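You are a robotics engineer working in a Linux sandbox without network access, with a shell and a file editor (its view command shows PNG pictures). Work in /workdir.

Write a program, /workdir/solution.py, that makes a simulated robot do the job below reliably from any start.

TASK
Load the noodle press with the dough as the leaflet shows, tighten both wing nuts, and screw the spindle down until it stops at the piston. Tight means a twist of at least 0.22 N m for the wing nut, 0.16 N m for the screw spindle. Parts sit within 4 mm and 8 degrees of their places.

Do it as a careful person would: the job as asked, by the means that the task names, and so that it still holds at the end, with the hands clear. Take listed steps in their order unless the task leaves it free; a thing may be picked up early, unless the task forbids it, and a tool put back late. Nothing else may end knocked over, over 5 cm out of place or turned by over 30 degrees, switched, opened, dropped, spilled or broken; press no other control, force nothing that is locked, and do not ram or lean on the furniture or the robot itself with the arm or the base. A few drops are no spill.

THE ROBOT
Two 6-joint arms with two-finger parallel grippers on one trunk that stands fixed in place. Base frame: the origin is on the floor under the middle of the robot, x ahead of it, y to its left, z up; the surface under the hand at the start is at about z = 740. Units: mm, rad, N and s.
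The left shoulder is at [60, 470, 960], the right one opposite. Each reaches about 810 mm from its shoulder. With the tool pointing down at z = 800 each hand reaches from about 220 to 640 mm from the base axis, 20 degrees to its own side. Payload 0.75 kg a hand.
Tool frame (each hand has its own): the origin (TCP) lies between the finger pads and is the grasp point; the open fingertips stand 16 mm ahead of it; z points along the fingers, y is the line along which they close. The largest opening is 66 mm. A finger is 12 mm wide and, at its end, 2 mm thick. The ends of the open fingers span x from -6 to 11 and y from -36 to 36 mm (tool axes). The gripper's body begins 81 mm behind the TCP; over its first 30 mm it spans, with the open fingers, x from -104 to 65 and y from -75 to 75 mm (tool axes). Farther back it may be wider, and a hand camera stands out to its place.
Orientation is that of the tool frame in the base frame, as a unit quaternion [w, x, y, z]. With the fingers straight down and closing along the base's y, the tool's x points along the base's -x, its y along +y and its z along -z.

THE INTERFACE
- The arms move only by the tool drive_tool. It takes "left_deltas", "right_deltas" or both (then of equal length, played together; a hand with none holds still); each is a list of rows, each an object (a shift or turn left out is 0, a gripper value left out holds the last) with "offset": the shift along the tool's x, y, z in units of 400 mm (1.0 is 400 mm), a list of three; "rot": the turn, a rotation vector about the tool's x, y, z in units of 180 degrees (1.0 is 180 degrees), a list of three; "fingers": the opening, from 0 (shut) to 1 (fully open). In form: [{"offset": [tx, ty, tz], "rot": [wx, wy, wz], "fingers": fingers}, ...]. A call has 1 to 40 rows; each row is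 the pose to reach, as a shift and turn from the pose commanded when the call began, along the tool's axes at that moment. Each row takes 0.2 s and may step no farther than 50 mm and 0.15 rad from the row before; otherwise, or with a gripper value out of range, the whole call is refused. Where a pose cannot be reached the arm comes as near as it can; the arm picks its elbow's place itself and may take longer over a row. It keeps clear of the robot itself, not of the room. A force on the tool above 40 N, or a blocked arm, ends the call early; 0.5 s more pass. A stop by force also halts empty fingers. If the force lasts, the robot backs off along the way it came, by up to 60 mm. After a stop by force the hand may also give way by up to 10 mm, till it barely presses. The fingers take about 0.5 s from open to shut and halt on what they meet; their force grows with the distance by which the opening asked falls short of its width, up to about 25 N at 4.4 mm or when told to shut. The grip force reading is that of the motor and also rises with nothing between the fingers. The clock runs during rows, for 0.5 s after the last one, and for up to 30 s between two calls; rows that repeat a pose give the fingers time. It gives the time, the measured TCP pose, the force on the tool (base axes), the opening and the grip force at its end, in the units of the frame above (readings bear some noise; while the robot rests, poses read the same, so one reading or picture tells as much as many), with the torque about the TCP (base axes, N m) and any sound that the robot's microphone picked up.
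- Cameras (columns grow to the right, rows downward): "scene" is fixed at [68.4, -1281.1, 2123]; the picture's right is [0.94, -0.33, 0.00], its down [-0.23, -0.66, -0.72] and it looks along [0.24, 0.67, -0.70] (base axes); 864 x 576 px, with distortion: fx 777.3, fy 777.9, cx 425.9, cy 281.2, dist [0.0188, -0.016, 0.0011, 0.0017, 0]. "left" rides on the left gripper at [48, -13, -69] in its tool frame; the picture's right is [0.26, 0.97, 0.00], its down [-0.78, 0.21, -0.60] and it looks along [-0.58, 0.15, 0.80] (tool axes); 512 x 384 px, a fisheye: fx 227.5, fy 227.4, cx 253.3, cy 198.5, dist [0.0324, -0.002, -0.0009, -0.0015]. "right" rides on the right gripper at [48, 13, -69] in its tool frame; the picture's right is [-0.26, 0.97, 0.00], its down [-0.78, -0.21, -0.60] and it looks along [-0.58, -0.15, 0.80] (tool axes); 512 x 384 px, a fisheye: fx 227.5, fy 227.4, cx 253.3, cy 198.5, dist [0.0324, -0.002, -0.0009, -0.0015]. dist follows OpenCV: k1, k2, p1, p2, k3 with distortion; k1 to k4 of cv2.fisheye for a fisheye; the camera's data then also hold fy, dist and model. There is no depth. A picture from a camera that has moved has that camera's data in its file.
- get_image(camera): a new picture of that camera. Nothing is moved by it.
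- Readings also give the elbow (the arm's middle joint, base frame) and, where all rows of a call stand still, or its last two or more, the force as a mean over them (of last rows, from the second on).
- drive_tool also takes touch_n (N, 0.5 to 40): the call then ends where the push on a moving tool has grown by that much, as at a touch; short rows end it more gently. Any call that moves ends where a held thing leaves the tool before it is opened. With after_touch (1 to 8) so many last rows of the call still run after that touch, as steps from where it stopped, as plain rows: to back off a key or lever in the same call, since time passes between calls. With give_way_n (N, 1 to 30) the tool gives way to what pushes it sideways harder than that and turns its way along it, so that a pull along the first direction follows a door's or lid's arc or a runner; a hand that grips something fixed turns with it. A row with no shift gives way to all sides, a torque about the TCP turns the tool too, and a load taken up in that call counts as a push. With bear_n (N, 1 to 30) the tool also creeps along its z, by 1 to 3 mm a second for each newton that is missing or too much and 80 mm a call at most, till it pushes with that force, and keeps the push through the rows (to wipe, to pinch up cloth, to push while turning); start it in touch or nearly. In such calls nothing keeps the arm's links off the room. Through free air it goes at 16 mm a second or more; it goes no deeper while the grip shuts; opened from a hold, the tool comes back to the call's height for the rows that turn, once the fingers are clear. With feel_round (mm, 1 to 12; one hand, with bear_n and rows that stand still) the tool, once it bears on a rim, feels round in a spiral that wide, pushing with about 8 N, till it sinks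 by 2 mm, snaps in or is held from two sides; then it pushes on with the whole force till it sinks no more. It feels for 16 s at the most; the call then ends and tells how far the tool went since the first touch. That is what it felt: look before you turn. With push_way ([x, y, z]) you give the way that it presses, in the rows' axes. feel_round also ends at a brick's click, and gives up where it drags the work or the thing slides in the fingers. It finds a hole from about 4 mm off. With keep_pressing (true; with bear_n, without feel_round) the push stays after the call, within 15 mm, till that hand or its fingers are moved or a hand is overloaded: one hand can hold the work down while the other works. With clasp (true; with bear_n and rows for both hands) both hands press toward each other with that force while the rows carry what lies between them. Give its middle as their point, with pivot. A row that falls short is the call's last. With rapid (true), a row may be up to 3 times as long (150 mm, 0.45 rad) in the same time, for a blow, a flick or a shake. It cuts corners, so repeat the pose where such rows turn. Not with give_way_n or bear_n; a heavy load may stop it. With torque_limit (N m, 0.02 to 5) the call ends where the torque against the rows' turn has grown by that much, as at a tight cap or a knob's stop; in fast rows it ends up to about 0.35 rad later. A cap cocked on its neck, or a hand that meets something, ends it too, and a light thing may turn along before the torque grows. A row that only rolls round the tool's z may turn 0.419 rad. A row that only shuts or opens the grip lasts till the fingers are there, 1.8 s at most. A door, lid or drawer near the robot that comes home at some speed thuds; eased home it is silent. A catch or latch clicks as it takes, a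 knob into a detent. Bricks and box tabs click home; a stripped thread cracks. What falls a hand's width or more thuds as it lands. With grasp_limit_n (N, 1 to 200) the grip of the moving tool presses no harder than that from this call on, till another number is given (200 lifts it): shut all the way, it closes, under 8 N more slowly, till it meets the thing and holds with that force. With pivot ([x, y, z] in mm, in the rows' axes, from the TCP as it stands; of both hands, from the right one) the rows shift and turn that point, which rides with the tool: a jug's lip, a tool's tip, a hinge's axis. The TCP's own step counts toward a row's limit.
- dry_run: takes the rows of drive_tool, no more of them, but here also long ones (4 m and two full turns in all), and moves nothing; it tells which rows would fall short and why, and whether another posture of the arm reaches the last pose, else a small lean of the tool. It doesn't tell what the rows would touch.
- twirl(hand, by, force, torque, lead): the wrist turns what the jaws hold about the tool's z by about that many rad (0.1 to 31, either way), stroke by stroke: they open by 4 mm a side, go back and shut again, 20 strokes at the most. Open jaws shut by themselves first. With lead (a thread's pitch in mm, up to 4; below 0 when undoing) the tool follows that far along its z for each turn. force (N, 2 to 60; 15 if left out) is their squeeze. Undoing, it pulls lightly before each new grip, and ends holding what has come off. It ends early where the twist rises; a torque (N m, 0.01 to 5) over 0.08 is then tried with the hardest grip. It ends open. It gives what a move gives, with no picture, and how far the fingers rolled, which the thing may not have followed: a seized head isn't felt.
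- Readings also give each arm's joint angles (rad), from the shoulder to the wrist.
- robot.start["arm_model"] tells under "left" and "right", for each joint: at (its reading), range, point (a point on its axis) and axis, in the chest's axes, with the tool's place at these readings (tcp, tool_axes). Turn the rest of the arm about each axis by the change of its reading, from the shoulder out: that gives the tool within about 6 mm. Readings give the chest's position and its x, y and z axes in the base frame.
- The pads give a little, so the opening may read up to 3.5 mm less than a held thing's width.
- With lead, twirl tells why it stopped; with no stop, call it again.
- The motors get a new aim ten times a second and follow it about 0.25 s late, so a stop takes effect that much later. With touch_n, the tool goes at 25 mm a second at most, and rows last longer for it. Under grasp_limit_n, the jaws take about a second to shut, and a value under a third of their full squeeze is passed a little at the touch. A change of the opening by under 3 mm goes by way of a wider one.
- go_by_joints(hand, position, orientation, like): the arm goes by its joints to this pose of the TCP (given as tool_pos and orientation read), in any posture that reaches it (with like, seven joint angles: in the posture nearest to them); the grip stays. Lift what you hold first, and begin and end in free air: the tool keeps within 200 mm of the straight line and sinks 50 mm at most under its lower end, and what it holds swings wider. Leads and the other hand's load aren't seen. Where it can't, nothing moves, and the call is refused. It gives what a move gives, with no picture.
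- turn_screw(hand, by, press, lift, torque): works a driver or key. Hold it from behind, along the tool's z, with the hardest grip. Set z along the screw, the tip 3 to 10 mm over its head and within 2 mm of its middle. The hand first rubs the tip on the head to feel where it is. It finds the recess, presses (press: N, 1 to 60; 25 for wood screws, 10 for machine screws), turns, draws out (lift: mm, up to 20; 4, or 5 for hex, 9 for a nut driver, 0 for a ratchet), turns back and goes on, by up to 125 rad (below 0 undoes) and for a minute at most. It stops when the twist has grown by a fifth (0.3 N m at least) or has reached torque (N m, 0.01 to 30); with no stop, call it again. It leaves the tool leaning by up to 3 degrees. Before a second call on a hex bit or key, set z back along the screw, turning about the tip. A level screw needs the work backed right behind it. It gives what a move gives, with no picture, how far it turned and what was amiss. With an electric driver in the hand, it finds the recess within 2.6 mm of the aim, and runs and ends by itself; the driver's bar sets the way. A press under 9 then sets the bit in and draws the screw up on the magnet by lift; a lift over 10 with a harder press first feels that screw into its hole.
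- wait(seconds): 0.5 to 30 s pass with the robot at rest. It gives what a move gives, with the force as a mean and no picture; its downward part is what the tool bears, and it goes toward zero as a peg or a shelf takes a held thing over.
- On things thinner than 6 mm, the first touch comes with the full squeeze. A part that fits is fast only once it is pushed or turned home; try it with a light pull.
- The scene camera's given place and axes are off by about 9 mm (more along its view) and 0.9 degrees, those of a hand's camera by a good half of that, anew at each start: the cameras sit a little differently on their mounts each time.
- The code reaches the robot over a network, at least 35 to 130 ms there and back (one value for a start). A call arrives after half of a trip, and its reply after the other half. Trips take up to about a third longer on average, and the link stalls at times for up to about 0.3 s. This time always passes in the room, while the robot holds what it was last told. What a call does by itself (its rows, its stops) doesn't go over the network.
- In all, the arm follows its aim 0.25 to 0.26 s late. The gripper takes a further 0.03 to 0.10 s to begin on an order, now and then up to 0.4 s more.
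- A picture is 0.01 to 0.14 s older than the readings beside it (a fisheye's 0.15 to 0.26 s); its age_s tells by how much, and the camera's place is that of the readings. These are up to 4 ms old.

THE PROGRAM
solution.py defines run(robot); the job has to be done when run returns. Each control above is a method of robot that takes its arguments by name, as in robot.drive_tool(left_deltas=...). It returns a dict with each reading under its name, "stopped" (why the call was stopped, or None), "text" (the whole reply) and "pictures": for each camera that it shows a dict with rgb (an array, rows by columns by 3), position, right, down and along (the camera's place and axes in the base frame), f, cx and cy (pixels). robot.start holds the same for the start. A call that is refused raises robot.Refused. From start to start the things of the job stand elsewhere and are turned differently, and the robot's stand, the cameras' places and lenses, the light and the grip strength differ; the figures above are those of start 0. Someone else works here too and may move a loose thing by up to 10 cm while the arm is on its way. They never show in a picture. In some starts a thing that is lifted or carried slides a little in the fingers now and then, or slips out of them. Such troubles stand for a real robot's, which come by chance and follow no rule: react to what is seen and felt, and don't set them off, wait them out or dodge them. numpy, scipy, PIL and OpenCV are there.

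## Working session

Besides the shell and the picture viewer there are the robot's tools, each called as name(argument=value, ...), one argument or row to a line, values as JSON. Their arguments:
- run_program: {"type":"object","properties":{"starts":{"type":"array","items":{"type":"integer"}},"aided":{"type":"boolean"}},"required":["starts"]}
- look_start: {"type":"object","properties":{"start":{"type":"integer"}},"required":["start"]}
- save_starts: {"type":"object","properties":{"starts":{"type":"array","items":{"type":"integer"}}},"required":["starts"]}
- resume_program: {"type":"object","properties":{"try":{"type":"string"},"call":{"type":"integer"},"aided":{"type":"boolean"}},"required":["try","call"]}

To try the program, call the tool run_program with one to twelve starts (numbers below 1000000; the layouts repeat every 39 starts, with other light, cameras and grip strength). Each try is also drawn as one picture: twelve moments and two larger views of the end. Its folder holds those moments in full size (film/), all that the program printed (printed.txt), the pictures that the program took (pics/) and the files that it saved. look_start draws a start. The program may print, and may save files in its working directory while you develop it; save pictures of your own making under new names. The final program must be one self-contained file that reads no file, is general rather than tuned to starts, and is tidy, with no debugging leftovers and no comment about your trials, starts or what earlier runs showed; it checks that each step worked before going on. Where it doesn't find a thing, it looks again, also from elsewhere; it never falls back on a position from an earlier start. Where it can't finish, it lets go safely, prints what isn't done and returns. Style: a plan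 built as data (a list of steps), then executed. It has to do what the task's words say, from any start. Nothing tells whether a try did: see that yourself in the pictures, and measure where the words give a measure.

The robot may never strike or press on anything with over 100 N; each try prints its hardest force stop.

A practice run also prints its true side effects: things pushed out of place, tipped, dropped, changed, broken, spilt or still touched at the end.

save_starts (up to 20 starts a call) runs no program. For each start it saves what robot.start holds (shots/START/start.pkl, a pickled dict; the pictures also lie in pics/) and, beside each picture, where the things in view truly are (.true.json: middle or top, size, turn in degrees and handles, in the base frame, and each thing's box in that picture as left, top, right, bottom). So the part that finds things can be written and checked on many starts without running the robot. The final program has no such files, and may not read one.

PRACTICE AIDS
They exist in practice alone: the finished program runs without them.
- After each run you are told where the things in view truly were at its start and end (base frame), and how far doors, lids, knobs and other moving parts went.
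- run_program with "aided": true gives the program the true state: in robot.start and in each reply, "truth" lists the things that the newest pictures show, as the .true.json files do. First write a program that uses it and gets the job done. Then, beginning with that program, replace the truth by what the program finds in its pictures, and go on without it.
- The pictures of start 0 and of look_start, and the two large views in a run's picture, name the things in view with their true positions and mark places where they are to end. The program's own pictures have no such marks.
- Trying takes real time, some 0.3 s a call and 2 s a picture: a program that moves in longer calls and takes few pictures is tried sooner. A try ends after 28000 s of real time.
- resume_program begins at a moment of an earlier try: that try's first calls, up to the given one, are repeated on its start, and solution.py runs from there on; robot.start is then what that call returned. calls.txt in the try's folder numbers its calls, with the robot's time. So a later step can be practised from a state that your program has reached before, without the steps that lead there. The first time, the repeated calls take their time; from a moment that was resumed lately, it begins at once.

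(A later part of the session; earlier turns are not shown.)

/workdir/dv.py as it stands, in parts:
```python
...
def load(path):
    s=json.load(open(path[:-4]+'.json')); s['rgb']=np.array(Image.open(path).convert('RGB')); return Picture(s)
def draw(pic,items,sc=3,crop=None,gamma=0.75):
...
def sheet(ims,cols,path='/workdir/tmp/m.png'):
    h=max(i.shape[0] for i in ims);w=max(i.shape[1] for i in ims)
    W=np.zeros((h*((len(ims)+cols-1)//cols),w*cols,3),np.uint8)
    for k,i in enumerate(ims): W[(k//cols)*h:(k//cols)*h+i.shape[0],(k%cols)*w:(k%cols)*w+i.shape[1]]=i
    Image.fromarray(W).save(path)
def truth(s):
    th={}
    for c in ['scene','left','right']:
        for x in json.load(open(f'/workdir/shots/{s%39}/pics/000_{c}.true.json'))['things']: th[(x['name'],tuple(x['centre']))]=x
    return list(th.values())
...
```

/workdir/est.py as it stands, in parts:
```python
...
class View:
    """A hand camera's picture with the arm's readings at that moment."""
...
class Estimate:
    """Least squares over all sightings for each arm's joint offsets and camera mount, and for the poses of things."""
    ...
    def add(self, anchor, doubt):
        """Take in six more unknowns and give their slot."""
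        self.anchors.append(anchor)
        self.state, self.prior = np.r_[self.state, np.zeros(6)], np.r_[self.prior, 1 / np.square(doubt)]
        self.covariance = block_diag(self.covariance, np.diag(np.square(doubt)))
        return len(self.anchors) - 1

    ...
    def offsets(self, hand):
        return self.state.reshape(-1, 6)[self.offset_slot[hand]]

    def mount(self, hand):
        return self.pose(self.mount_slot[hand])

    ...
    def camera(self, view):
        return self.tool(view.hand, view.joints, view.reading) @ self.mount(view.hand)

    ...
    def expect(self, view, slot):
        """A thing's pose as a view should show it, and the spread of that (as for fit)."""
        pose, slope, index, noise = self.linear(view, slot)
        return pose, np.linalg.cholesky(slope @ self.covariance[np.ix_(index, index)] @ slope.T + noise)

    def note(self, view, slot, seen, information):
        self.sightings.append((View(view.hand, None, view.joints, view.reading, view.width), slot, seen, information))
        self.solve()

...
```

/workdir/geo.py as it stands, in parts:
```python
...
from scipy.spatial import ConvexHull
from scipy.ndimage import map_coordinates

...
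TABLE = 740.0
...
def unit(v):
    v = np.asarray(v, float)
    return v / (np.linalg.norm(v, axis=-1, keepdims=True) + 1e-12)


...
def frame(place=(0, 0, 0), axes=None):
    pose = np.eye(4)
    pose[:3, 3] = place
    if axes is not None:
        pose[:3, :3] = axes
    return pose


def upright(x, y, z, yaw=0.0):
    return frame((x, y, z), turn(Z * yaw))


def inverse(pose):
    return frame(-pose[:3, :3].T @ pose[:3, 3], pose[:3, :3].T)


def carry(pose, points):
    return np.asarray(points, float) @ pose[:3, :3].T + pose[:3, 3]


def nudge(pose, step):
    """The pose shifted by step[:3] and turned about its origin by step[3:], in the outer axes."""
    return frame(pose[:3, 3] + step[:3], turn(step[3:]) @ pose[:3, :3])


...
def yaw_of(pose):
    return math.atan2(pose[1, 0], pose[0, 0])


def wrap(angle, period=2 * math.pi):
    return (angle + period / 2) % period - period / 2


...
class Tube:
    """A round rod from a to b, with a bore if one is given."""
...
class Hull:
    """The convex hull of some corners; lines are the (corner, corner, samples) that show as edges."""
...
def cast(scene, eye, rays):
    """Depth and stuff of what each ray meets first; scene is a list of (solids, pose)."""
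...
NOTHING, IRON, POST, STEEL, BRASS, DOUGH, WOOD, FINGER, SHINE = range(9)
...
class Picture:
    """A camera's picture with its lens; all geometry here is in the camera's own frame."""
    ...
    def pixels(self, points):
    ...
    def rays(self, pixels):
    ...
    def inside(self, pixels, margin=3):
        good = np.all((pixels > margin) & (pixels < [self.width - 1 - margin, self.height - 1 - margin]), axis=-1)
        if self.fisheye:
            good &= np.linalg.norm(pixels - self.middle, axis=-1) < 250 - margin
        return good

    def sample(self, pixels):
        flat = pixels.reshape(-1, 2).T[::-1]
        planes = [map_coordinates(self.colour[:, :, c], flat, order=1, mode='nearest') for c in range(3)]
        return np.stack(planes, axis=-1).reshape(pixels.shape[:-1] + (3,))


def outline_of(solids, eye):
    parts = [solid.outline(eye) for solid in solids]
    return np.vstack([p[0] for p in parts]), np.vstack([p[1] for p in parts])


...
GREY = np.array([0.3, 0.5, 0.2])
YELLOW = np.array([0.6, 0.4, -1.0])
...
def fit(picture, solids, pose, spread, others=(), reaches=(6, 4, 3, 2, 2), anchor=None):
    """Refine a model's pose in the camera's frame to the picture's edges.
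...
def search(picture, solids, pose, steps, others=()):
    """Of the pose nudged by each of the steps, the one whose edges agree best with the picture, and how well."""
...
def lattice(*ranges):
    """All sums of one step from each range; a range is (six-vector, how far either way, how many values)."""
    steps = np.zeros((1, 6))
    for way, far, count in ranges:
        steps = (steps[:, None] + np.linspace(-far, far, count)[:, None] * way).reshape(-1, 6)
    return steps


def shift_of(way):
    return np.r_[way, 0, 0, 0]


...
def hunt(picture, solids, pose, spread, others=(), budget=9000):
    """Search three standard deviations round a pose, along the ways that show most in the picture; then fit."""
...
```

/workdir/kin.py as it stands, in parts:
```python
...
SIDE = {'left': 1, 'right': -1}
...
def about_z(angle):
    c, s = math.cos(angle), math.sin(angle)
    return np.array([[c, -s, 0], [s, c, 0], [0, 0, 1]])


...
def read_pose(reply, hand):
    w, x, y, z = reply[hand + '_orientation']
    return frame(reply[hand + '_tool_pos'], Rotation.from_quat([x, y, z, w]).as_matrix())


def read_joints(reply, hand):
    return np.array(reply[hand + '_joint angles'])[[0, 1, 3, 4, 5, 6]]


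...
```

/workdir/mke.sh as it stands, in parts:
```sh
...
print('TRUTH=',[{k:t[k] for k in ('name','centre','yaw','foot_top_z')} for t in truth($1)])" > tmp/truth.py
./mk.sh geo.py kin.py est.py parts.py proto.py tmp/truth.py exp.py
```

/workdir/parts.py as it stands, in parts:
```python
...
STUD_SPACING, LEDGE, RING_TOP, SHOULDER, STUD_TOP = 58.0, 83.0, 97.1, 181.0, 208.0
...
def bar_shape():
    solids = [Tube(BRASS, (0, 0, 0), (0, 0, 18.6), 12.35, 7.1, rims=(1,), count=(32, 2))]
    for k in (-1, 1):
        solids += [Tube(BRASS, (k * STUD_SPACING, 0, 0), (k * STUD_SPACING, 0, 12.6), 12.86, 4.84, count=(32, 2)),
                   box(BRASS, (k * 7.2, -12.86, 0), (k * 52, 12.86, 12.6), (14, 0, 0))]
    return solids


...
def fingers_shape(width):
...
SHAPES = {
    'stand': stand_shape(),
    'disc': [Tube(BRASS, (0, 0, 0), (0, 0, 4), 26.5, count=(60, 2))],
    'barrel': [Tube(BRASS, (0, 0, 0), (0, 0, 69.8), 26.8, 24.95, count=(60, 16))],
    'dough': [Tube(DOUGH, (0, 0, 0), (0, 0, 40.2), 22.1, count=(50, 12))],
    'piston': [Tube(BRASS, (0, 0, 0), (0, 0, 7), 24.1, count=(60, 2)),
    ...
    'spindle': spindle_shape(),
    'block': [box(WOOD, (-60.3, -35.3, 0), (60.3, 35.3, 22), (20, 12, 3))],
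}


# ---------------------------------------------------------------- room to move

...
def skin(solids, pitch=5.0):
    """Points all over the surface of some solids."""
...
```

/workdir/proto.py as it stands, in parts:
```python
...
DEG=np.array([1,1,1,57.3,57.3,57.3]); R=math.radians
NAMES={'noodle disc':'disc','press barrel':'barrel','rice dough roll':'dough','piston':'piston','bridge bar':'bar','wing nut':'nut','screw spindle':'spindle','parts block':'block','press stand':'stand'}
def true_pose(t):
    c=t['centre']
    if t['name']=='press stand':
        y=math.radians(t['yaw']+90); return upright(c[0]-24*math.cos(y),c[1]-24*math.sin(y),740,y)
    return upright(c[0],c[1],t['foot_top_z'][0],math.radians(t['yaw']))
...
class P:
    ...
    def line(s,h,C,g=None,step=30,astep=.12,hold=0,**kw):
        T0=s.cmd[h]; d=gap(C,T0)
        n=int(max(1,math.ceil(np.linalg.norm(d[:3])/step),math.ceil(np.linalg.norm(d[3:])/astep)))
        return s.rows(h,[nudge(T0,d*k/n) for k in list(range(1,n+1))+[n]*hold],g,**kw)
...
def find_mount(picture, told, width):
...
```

View /workdir/tmp/m.png

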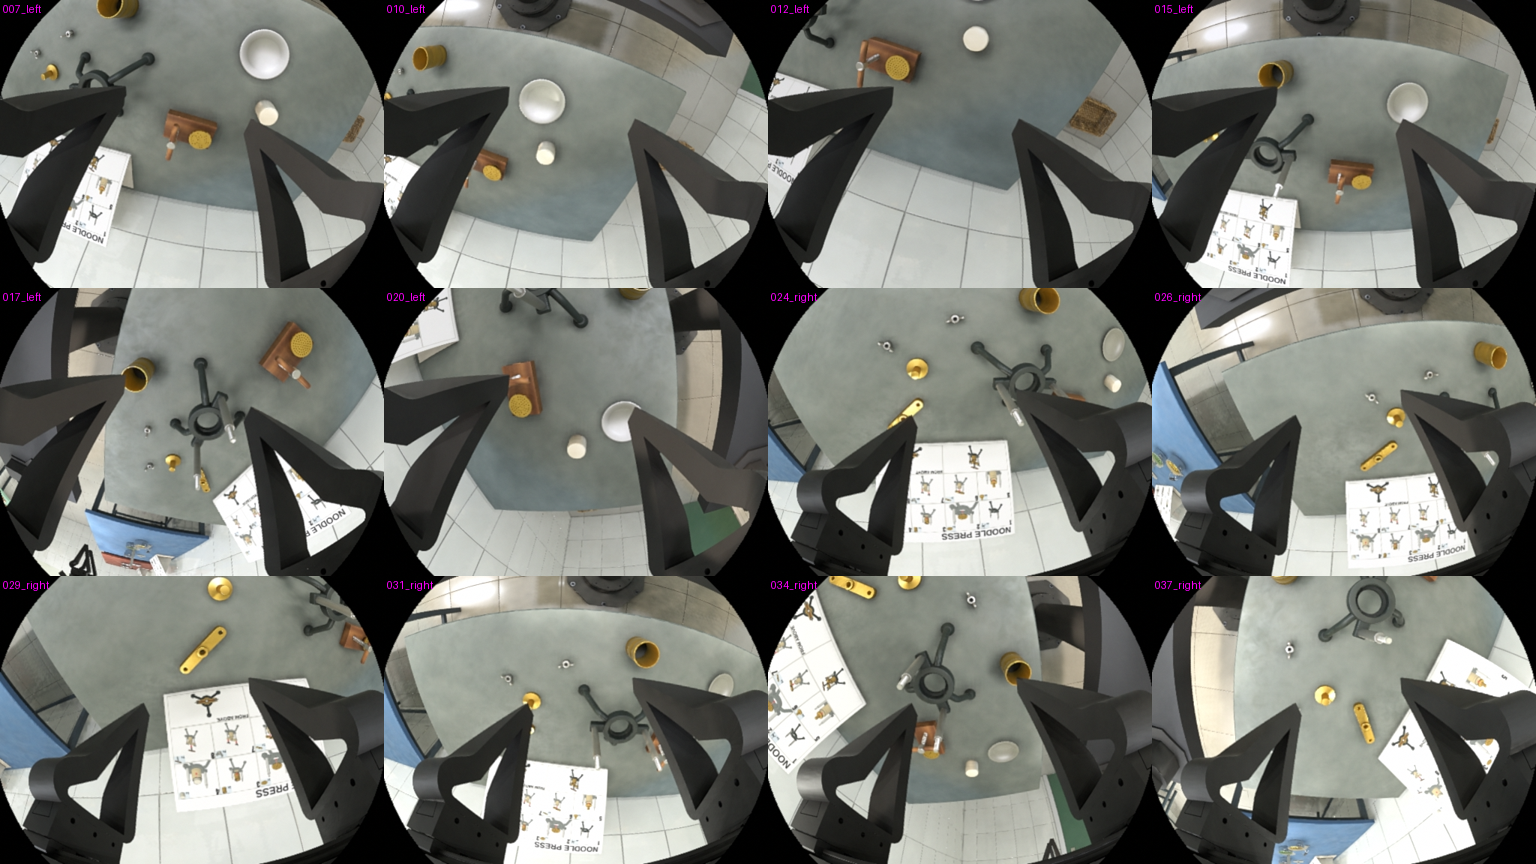

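```bash
cd /workdir && cat > off.py <<'E'
"""offline helpers on logs"""
import pickle,time,os,sys
from dv import *
from est import *
from parts import *
from proto import find_mount, NAMES, true_pose, DEG
def views_of(run):
    L=pickle.load(open(f'/workdir/runs/{run}/log.pkl','rb')); out=[]; last=None
    for n,kw,r in L:
        if 'left_tool_pos' in r: last=r
        if n=='get_image' and kw['camera'] in SIDE:
            h=kw['camera']; v=View(h,Picture(r['pictures'][h]),read_joints(last,h),read_pose(last,h),last[h+'_grip_width']); v.truth=r.get('truth'); v.time=last['time']; out.append(v)
    return L[0][2],out
def mounts_of(run,st):
    f=f'/workdir/tmp/mount_{run}.pkl'
    if not os.path.exists(f):
        M={}
        for h in SIDE:
            pic=Picture(st['pictures'][h]); M[h],sh=find_mount(pic,inverse(pic.told)@read_pose(st,h),st[h+'_grip_width'])
        pickle.dump(M,open(f,'wb'))
    return pickle.load(open(f,'rb'))
def truths(run):
    T={}
    for t in truth(int(run.split('start')[1])):
        n=NAMES.get(t['name'],t['name'].split()[-1])
        if n=='nut': n='nut2' if 'nut1' in T else 'nut1'
        T[n]=true_pose(t)
    return T
def calibrated(run):
    st,V=views_of(run); E=Estimate(mounts_of(run,st)); s=E.add(truths(run)['stand'],[.6,.6,.3,.001,.001,.01])
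    for rep in range(2):
      for v in sorted(V,key=lambda v:np.linalg.norm(v.picture.pixels(carry(E.expect(v,s)[0],[[0,0,90]]))-[256,150])):
        if getattr(v,'done',0): continue
        T,sp=E.expect(v,s); T2,sh,I=hunt(v.picture,SHAPES['stand'],T,sp,[(fingers_shape(v.width),inverse(E.mount(v.hand)))])
        if sh>.45: E.note(v,s,T2,I); v.done=1
    return E,V
E
cat > tmp/a.py <<'E'
import sys; sys.path.insert(0,'/workdir')
from off import *
ims=[]
for s in (4,7,9,14,18,27):
    run=f'030_start{s}'; t=time.time(); E,V=calibrated(run); print(s,len(E.sightings),round(time.time()-t,1),[E.offsets(h)*57.3 for h in SIDE])
    pickle.dump([E.camera(v) for v in V],open(f'tmp/cams_{run}.pkl','wb'))
    gx,gy=np.meshgrid(np.arange(100,1000,3),np.arange(-800,800,3),indexing='ij'); P=np.column_stack([gx.ravel(),gy.ravel(),np.full(gx.size,740.)]); st=[]
    for v in V:
        c=carry(inverse(E.camera(v)),P); px=v.picture.pixels(c); d,_=cast([(fingers_shape(v.width),inverse(E.mount(v.hand)))],np.zeros(3),unit(c))
        col=v.picture.sample(px); col[~(v.picture.inside(px)&np.isinf(d))]=np.nan; st.append(col)
    im=np.nan_to_num(np.nanmedian(st,0)).reshape(gx.shape+(3,)).astype(np.uint8).copy()
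    for x in range(200,1000,100): cv2.line(im,(0,(x-100)//3),(14,(x-100)//3),(255,0,255)); cv2.putText(im,str(x),(16,(x-100)//3+4),0,.35,(255,0,255))
    ims.append(im)
sheet(ims,3)
E
python3 tmp/a.py 2>&1 | grep -v Warn
```

```text
  im=np.nan_to_num(np.nanmedian(st,0)).reshape(gx.shape+(3,)).astype(np.uint8).copy()
4 10 3.5 [array([ 0.59, -0.39,  0.41, -1.43, -0.57,  0.67]), array([ 1.52,  0.78, -0.82, -4.13,  0.51,  0.69])]
7 12 3.3 [array([ 0.33, -0.5 ,  0.52,  0.61, -1.6 , -0.15]), array([-0.51,  0.33, -0.35,  0.29,  1.3 ,  2.57])]
9 12 3.1 [array([ 0.71, -0.37,  0.48, -1.24, -1.34,  1.44]), array([ 1.04,  0.21, -0.37, -2.44, -0.2 , -2.34])]
14 12 3.5 [array([-1.69, -0.21, -0.01,  3.43,  1.11, -1.53]), array([-0.37, -0.37,  0.22,  1.32, -0.69, -4.91])]
18 12 3.4 [array([-1.67,  0.18, -0.14,  2.29,  2.37,  0.52]), array([ 0.06,  0.59, -0.81, -1.27,  2.01, -2.6 ])]
27 12 3.0 [array([-1.28, -0.12,  0.12,  2.04,  1.  ,  3.15]), array([-1.82, -0.77,  0.47,  5.51, -0.76, -0.13])]
```

View /workdir/tmp/m.png

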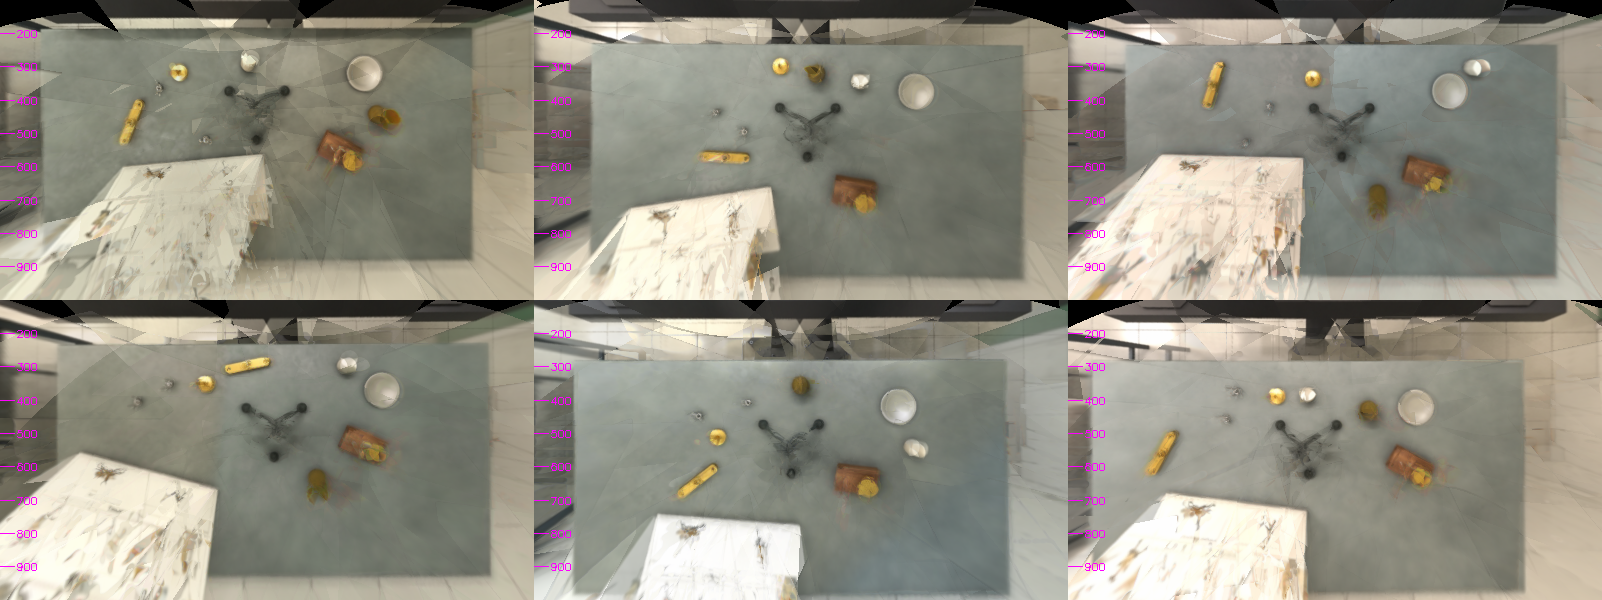

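```bash
cd /workdir && cat > tmp/b.py <<'E'
import sys; sys.path.insert(0,'/workdir')
from off import *
ims=[]
def leaf(tx,tz=265,fx=-96.5,bx=96.5,w=210):
    c=[(x,y,z) for y in(-w,w) for x,z in((fx,0),(tx,tz),(bx,0))]
    return [Hull(DOUGH,c,[(0,3,40),(0,1,30),(3,4,30),(1,4,20),(1,2,20),(4,5,20)])]
for s in (4,9,27):
    run=f'030_start{s}'; st,V=views_of(run); C=pickle.load(open(f'tmp/cams_{run}.pkl','rb')); T=truths(run)['leaflet']@upright(0,0,0,math.pi/2)
    for k in (0,5,8,11):
        v=V[k]; it=[]
        for tx,col in((20,(255,0,0)),(60,(0,255,0)),(96,(0,0,255))):
            p,_=outline_of(leaf(tx),np.zeros(3)); it.append((v.picture.pixels(carry(inverse(C[k])@T,p))[::2],col))
        ims.append(draw(v.picture,it,1,gamma=1))
sheet(ims,4)
E
python3 tmp/b.py
```

```text
(no output)
```

View /workdir/tmp/m.png

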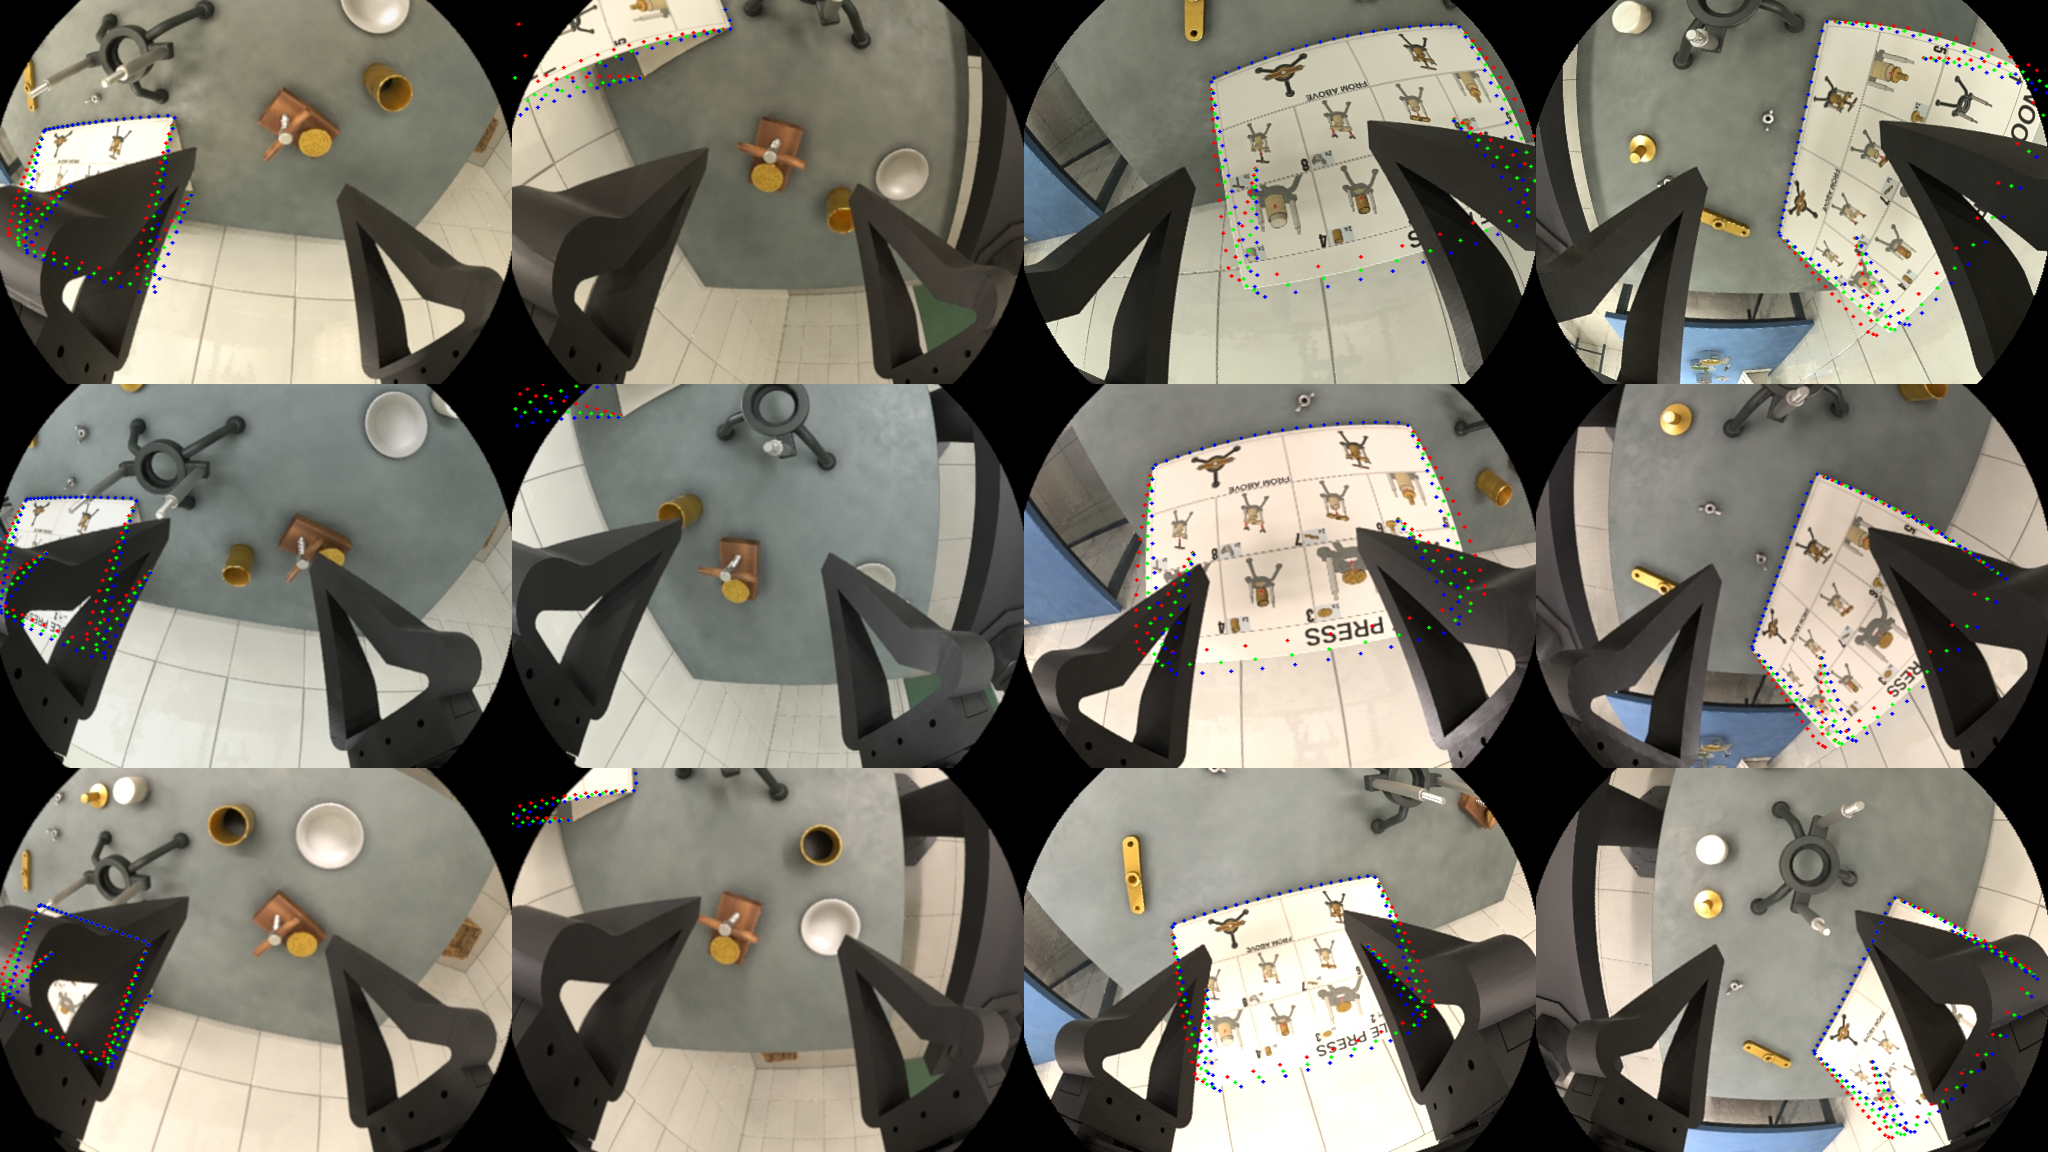

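```bash
cd /workdir && python3 - <<'E'
import re
s=open('parts.py').read()
s=s.replace("(0, 0, 18.6), 12.35","(0, 0, 20), 12.35").replace("(k * STUD_SPACING, 0, 12.6)","(k * STUD_SPACING, 0, 14)").replace("12.86, 12.6), (14","12.86, 14), (14")
s=s.replace("""(20, 12, 3))],
""","""(20, 12, 3))],
    'saucer': [Tube(SHINE, (0, 0, 0), (0, 0, 10), 51.5, rims=(1,), count=(60, 0))],
    'leaflet': [Hull(DOUGH, [(x, y, z) for y in (-210, 210) for x, z in ((-96.5, 0), (75, 265), (96.5, 0))],
                     [(0, 3, 60), (0, 1, 30), (3, 4, 30)])],
""")
open('parts.py','w').write(s)
E
cat > find.py <<'E'
from geo import *
from kin import *
from est import *
from parts import *


# ---------------------------------------------------------------- finding things

CELL, LAYER = 4.0, 10.0
GRID_X, GRID_Y, GRID_Z = np.arange(160, 1000, CELL), np.arange(-720, 720, CELL), TABLE + np.arange(5, 100, LAYER)
CUE_OF = {IRON: 0, POST: 1, STEEL: 1, SHINE: 1, BRASS: 2, DOUGH: 3, WOOD: 4}


def find_mount(picture, told, width):
    """Where a hand's camera truly sits in the tool's frame, from the outline of the open fingers."""
    fingers = fingers_shape(width)
    grid = lattice((shift_of(X), 18, 25), (shift_of(Y), 18, 25), (shift_of(Z), 2.5, 3))
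    found = [search(picture, fingers, nudge(told, shift_of(Z * depth)), grid) for depth in np.linspace(-28, 28, 9)]
    fits = [fit(picture, fingers, pose, np.diag([5, 5, 5, 0.005, 0.005, 0.005]), (), (8, 6, 4, 3, 2, 2), told)
            for pose, _ in sorted(found, key=lambda f: -f[1])[:3]]
    return inverse(max(fits, key=lambda f: f[1])[0])


def unhidden(view, mount):
    """Which pixels show the room rather than the fingers or the lens's rim."""
    picture = view.picture
    pixels = np.stack(np.meshgrid(np.arange(1.5, picture.width, 4), np.arange(1.5, picture.height, 4)), axis=-1)
    depth, _ = cast([(fingers_shape(view.width), inverse(mount))], np.zeros(3), picture.rays(pixels.reshape(-1, 2)))
    clear = np.isinf(depth).reshape(pixels.shape[:2]) & picture.inside(pixels, 0)
    return cv2.resize(cv2.erode(clear.astype(np.uint8), np.ones((3, 3))), (picture.width, picture.height),
                      interpolation=cv2.INTER_NEAREST) > 0


def cues(picture, camera, clear):
    """How much each pixel looks like iron, steel, brass, dough and wood, as against the table."""
    spots = np.stack(np.meshgrid(np.arange(330, 640, 12), np.arange(-450, 450, 12), [TABLE]), axis=-1).reshape(-1, 3)
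    pixels = picture.pixels(carry(inverse(camera), spots))
    cols, rows = pixels[picture.inside(pixels)].astype(int).T
    shade = np.log(picture.colour + 8)
    shown = shade[rows, cols][clear[rows, cols]]
    ratio = shade - np.median(shown if len(shown) > 30 else shade[clear], axis=0)
    plain = (clear & (np.abs(ratio @ GREY) < 0.4) & (np.abs(ratio @ YELLOW) < 0.12)).astype(np.float32)
    ratio -= cv2.blur(ratio * plain[..., None], (71, 71)) / (cv2.blur(plain, (71, 71))[..., None] + 0.03)
    speck = (shade - np.log(cv2.medianBlur(picture.rgb, 25) + 8.0)) @ GREY
    bright, yellow = ratio @ GREY, np.clip((ratio @ YELLOW - 0.1) / 0.35, 0, 1)
    wood = np.clip((ratio[..., 0] - ratio[..., 1] - 0.3) / 0.15, 0, 1)
    white = np.clip(bright / 0.3, 0, 1)
    return np.stack([np.clip(-bright / 0.45, 0, 1) * (1 - yellow), np.clip(np.abs(speck) / 0.25, 0, 1) * (1 - yellow),
                     np.maximum(yellow * (1 - wood), 0.5 * white), white * (1 - yellow), wood], axis=-1).astype(np.float32)


def cue_volume(estimate, views):
    """The cues at each place over the table, as a mean over the views that see it."""
    places = np.stack(np.meshgrid(GRID_Z, GRID_X, GRID_Y, indexing='ij')[::-1], axis=-1)[..., [1, 0, 2]]
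    total, count = np.zeros((places.size // 3, 5), np.float32), np.full((places.size // 3, 1), 0.3, np.float32)
    for view in views:
        camera, clear = estimate.camera(view), unhidden(view, estimate.mount(view.hand))
        near = np.flatnonzero(np.linalg.norm(places[..., :2] - camera[:2, 3], axis=-1) < 480)
        pixels = view.picture.pixels(carry(inverse(camera), places.reshape(-1, 3)[near]))
        shown = view.picture.inside(pixels)
        cols, rows = np.rint(pixels[shown]).astype(int).T
        near, cols, rows = near[shown][clear[rows, cols]], cols[clear[rows, cols]], rows[clear[rows, cols]]
        total[near] += cues(view.picture, camera, clear)[rows, cols]
        count[near] += 1
    return (total / count).T.reshape((5,) + places.shape[:3])


def candidates(volume, kind, rest, period, most):
    """The likeliest poses, with their scores, of a thing that rests so and looks the same when turned by period."""
    points = carry(rest, np.vstack([skin([solid], 3.0) for solid in SHAPES[kind]]))
    points = points[points[:, 2] < GRID_Z[-1]]
    reach = np.abs(points[:, :2]).max()
    half, yaws = int(1.42 * reach / CELL) + 8, np.arange(0, period + 1e-6, min(9 / reach, 0.5))
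    layers, cue = np.rint((points[:, 2] - GRID_Z[0]) / LAYER).clip(0).astype(int), volume[CUE_OF[SHAPES[kind][0].stuff]]
    scores = np.zeros((len(yaws),) + volume.shape[2:], np.float32)
    for score, yaw in zip(scores, yaws):
        shape = np.zeros((len(GRID_Z), 2 * half + 1, 2 * half + 1), np.float32)
        shape[(layers, *(np.rint(points @ about_z(yaw).T / CELL)[:, :2].astype(int) + half).T)] = 1
        for layer in np.unique(layers):
            solid = binary_fill_holes(shape[layer]).astype(np.float32) if kind != 'stand' else shape[layer]
            margin = cv2.dilate(solid, np.ones((9, 9))) - cv2.dilate(solid, np.ones((3, 3)))
            score += cv2.filter2D(cue[layer], -1, solid / solid.sum() - margin / margin.sum()) / len(np.unique(layers))
    best, found = scores.max(axis=0), []
    for _ in range(most):
        i, j = np.unravel_index(best.argmax(), best.shape)
        found.append((upright(GRID_X[i], GRID_Y[j], 0, yaws[scores[:, i, j].argmax()]) @ rest, best[i, j]))
        best[max(i - 5, 0):i + 6, max(j - 5, 0):j + 6] = -1
    return found
E
sed -i 's/from scipy.ndimage import map_coordinates/from scipy.ndimage import binary_fill_holes, map_coordinates/' geo.py
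cat > tmp/a.py <<'E'
import sys; sys.path.insert(0,'/workdir')
from off import *
from find import *
PER=dict(stand=2*math.pi,disc=0,barrel=0,dough=0,piston=0,bar=math.pi,nut=math.pi,spindle=math.pi,block=math.pi,saucer=0,leaflet=2*math.pi)
for run in sys.argv[1:]:
    f=f'tmp/E_{run}.pkl'
    if not os.path.exists(f): pickle.dump(calibrated(run)[0],open(f,'wb'))
    E=pickle.load(open(f,'rb')); st,V=views_of(run); TR=truths(run); t=time.time(); vol=cue_volume(E,V); print(run,'vol',round(time.time()-t,1))
    for k in PER:
        t=time.time(); C=candidates(vol,k,frame((0,0,TABLE+40*(k=='disc'))),PER[k],4) if k!='leaflet' else candidates(vol,k,upright(0,0,TABLE,-.4),.8,4)
        o=''
        for T,s in C:
            n=min(TR,key=lambda n:np.linalg.norm(TR[n][:2,3]-T[:2,3])); d=np.linalg.norm(TR[n][:2,3]-T[:2,3])
            o+=f' | {s:.2f} '+(f'{n} {d:.0f}'+(f' y{wrap(yaw_of(T)-yaw_of(TR[n])-(k=="leaflet")*math.pi/2,PER[k])*57.3:.0f}' if PER[k] and n[:3]==k[:3] else '') if d<40 else f'({T[0,3]:.0f},{T[1,3]:.0f})')
        print(f'  {k:8s}{time.time()-t:.1f}',o)
E
python3 tmp/a.py 030_start4 030_start9 030_start18 029_start35
```

```text
030_start4 vol 1.0
  stand   2.4  | 0.45 stand 2 y0 | 0.23 (224,-580) | 0.22 (248,496) | 0.21 (460,-104)
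  disc    0.0  | 0.59 disc 1 | 0.56 barrel 14 | 0.36 (384,612) | 0.35 (540,652)
  barrel  0.0  | 0.56 barrel 5 | 0.40 disc 5 | 0.34 piston 6 | 0.34 barrel 29
  dough   0.0  | 0.61 dough 4 | 0.45 (924,-160) | 0.45 (928,244) | 0.44 (904,128)
  piston  0.0  | 0.49 piston 1 | 0.41 barrel 18 | 0.38 (948,-200) | 0.37 barrel 24
  bar     0.3  | 0.53 bar 4 y1 | 0.44 bar 23 y1 | 0.43 bar 30 y-6 | 0.39 (508,-412)
  nut     0.1  | 0.50 nut2 9 y1 | 0.50 (184,-692) | 0.49 (928,-176) | 0.48 (184,-496)
  spindle 0.6  | 0.39 (964,-364) | 0.37 spindle 2 y89 | 0.36 (680,-676) | 0.36 (920,-48)
  block   0.3  | 0.18 block 7 y-12 | 0.16 spindle 4 | 0.13 block 29 y31 | 0.13 (468,360)
  saucer  0.0  | 0.42 (160,-388) | 0.37 (160,-120) | 0.34 (160,412) | 0.33 (160,-280)
  leaflet 0.9  | 0.18 (268,104) | 0.16 (268,132) | 0.15 (264,76) | 0.14 dough 36
030_start9 vol 1.0
  stand   2.1  | 0.40 stand 2 y0 | 0.23 (740,-720) | 0.23 (224,-576) | 0.22 (224,-600)
  disc    0.0  | 0.62 disc 3 | 0.56 barrel 20 | 0.41 (564,648) | 0.38 (400,652)
  barrel  0.0  | 0.54 barrel 4 | 0.42 piston 2 | 0.40 disc 3 | 0.36 barrel 28
  dough   0.0  | 0.71 dough 3 | 0.41 (200,-536) | 0.40 saucer 21 | 0.40 (196,-560)
  piston  0.0  | 0.45 (400,-368) | 0.44 piston 8 | 0.39 (936,-416) | 0.38 barrel 16
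  bar     0.3  | 0.62 bar 3 y-2 | 0.52 bar 27 y-2 | 0.50 bar 24 y-2 | 0.47 (400,-368)
  nut     0.1  | 0.51 (904,-100) | 0.49 nut1 5 y3 | 0.49 (232,-536) | 0.48 (632,-636)
  spindle 0.5  | 0.51 (232,-528) | 0.45 (228,-552) | 0.42 (208,-636) | 0.41 (212,-612)
  block   0.2  | 0.20 spindle 24 | 0.18 spindle 27 | 0.18 spindle 9 | 0.15 spindle 17
  saucer  0.0  | 0.28 (576,-424) | 0.25 dough 17 | 0.25 (900,-412) | 0.24 (552,-412)
  leaflet 0.8  | 0.15 (268,-424) | 0.15 (992,328) | 0.15 leaflet 4 y0 | 0.14 (980,352)
030_start18 vol 0.8
  stand   1.9  | 0.41 stand 2 y0 | 0.27 (192,-720) | 0.25 (192,-692) | 0.23 (192,-664)
  disc    0.0  | 0.68 disc 2 | 0.52 barrel 3 | 0.41 piston 14 | 0.36 barrel 21
  barrel  0.0  | 0.57 barrel 1 | 0.43 piston 8 | 0.39 disc 5 | 0.35 barrel 23
  dough   0.0  | 0.71 dough 2 | 0.41 (912,-448) | 0.39 saucer 20 | 0.36 (928,-300)
  piston  0.0  | 0.49 piston 4 | 0.39 (660,-348) | 0.38 barrel 19 | 0.35 barrel 21
  bar     0.3  | 0.63 bar 3 y3 | 0.53 bar 30 y-4 | 0.48 bar 30 y3 | 0.40 (664,-356)
  nut     0.1  | 0.50 (468,56) | 0.49 (928,-400) | 0.48 (468,-112) | 0.48 (736,-420)
  spindle 0.5  | 0.47 (248,-552) | 0.46 (232,-648) | 0.45 (228,-672) | 0.44 (236,-620)
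  block   0.2  | 0.20 spindle 27 | 0.16 spindle 1 | 0.15 spindle 28 | 0.14 disc 25
  saucer  0.0  | 0.34 (764,-328) | 0.28 (756,-304) | 0.27 dough 15 | 0.27 (748,-720)
  leaflet 0.8  | 0.18 (852,-224) | 0.16 (832,-184) | 0.15 (860,-196) | 0.15 (840,-276)
029_start35 vol 0.7
  stand   2.0  | 0.33 stand 2 y0 | 0.21 (272,-712) | 0.20 (356,-624) | 0.19 (272,-688)
  disc    0.0  | 0.69 disc 2 | 0.55 barrel 11 | 0.38 (544,660) | 0.38 barrel 13
  barrel  0.0  | 0.54 barrel 3 | 0.42 disc 7 | 0.37 barrel 27 | 0.35 piston 3
  dough   0.0  | 0.65 dough 4 | 0.43 (488,348) | 0.42 (756,-348) | 0.35 (940,-140)
  piston  0.0  | 0.48 (492,-324) | 0.43 piston 1 | 0.37 bar 18 | 0.37 barrel 20
  bar     0.3  | 0.63 bar 2 y-2 | 0.54 bar 26 y-2 | 0.51 bar 22 y-2 | 0.49 (496,-324)
  nut     0.1  | 0.49 dough 30 | 0.46 (300,-692) | 0.45 (308,-660) | 0.45 (828,-252)
  spindle 0.5  | 0.45 (328,-584) | 0.45 (320,-612) | 0.43 (316,-636) | 0.40 (308,-660)
  block   0.2  | 0.26 spindle 29 | 0.21 disc 36 | 0.18 spindle 17 | 0.17 disc 6
  saucer  0.0  | 0.29 (768,-252) | 0.24 (560,-56) | 0.24 dough 11 | 0.23 (920,-168)
  leaflet 0.8  | 0.15 (872,-172) | 0.14 (896,-168) | 0.14 (852,-212) | 0.14 (908,-196)
```

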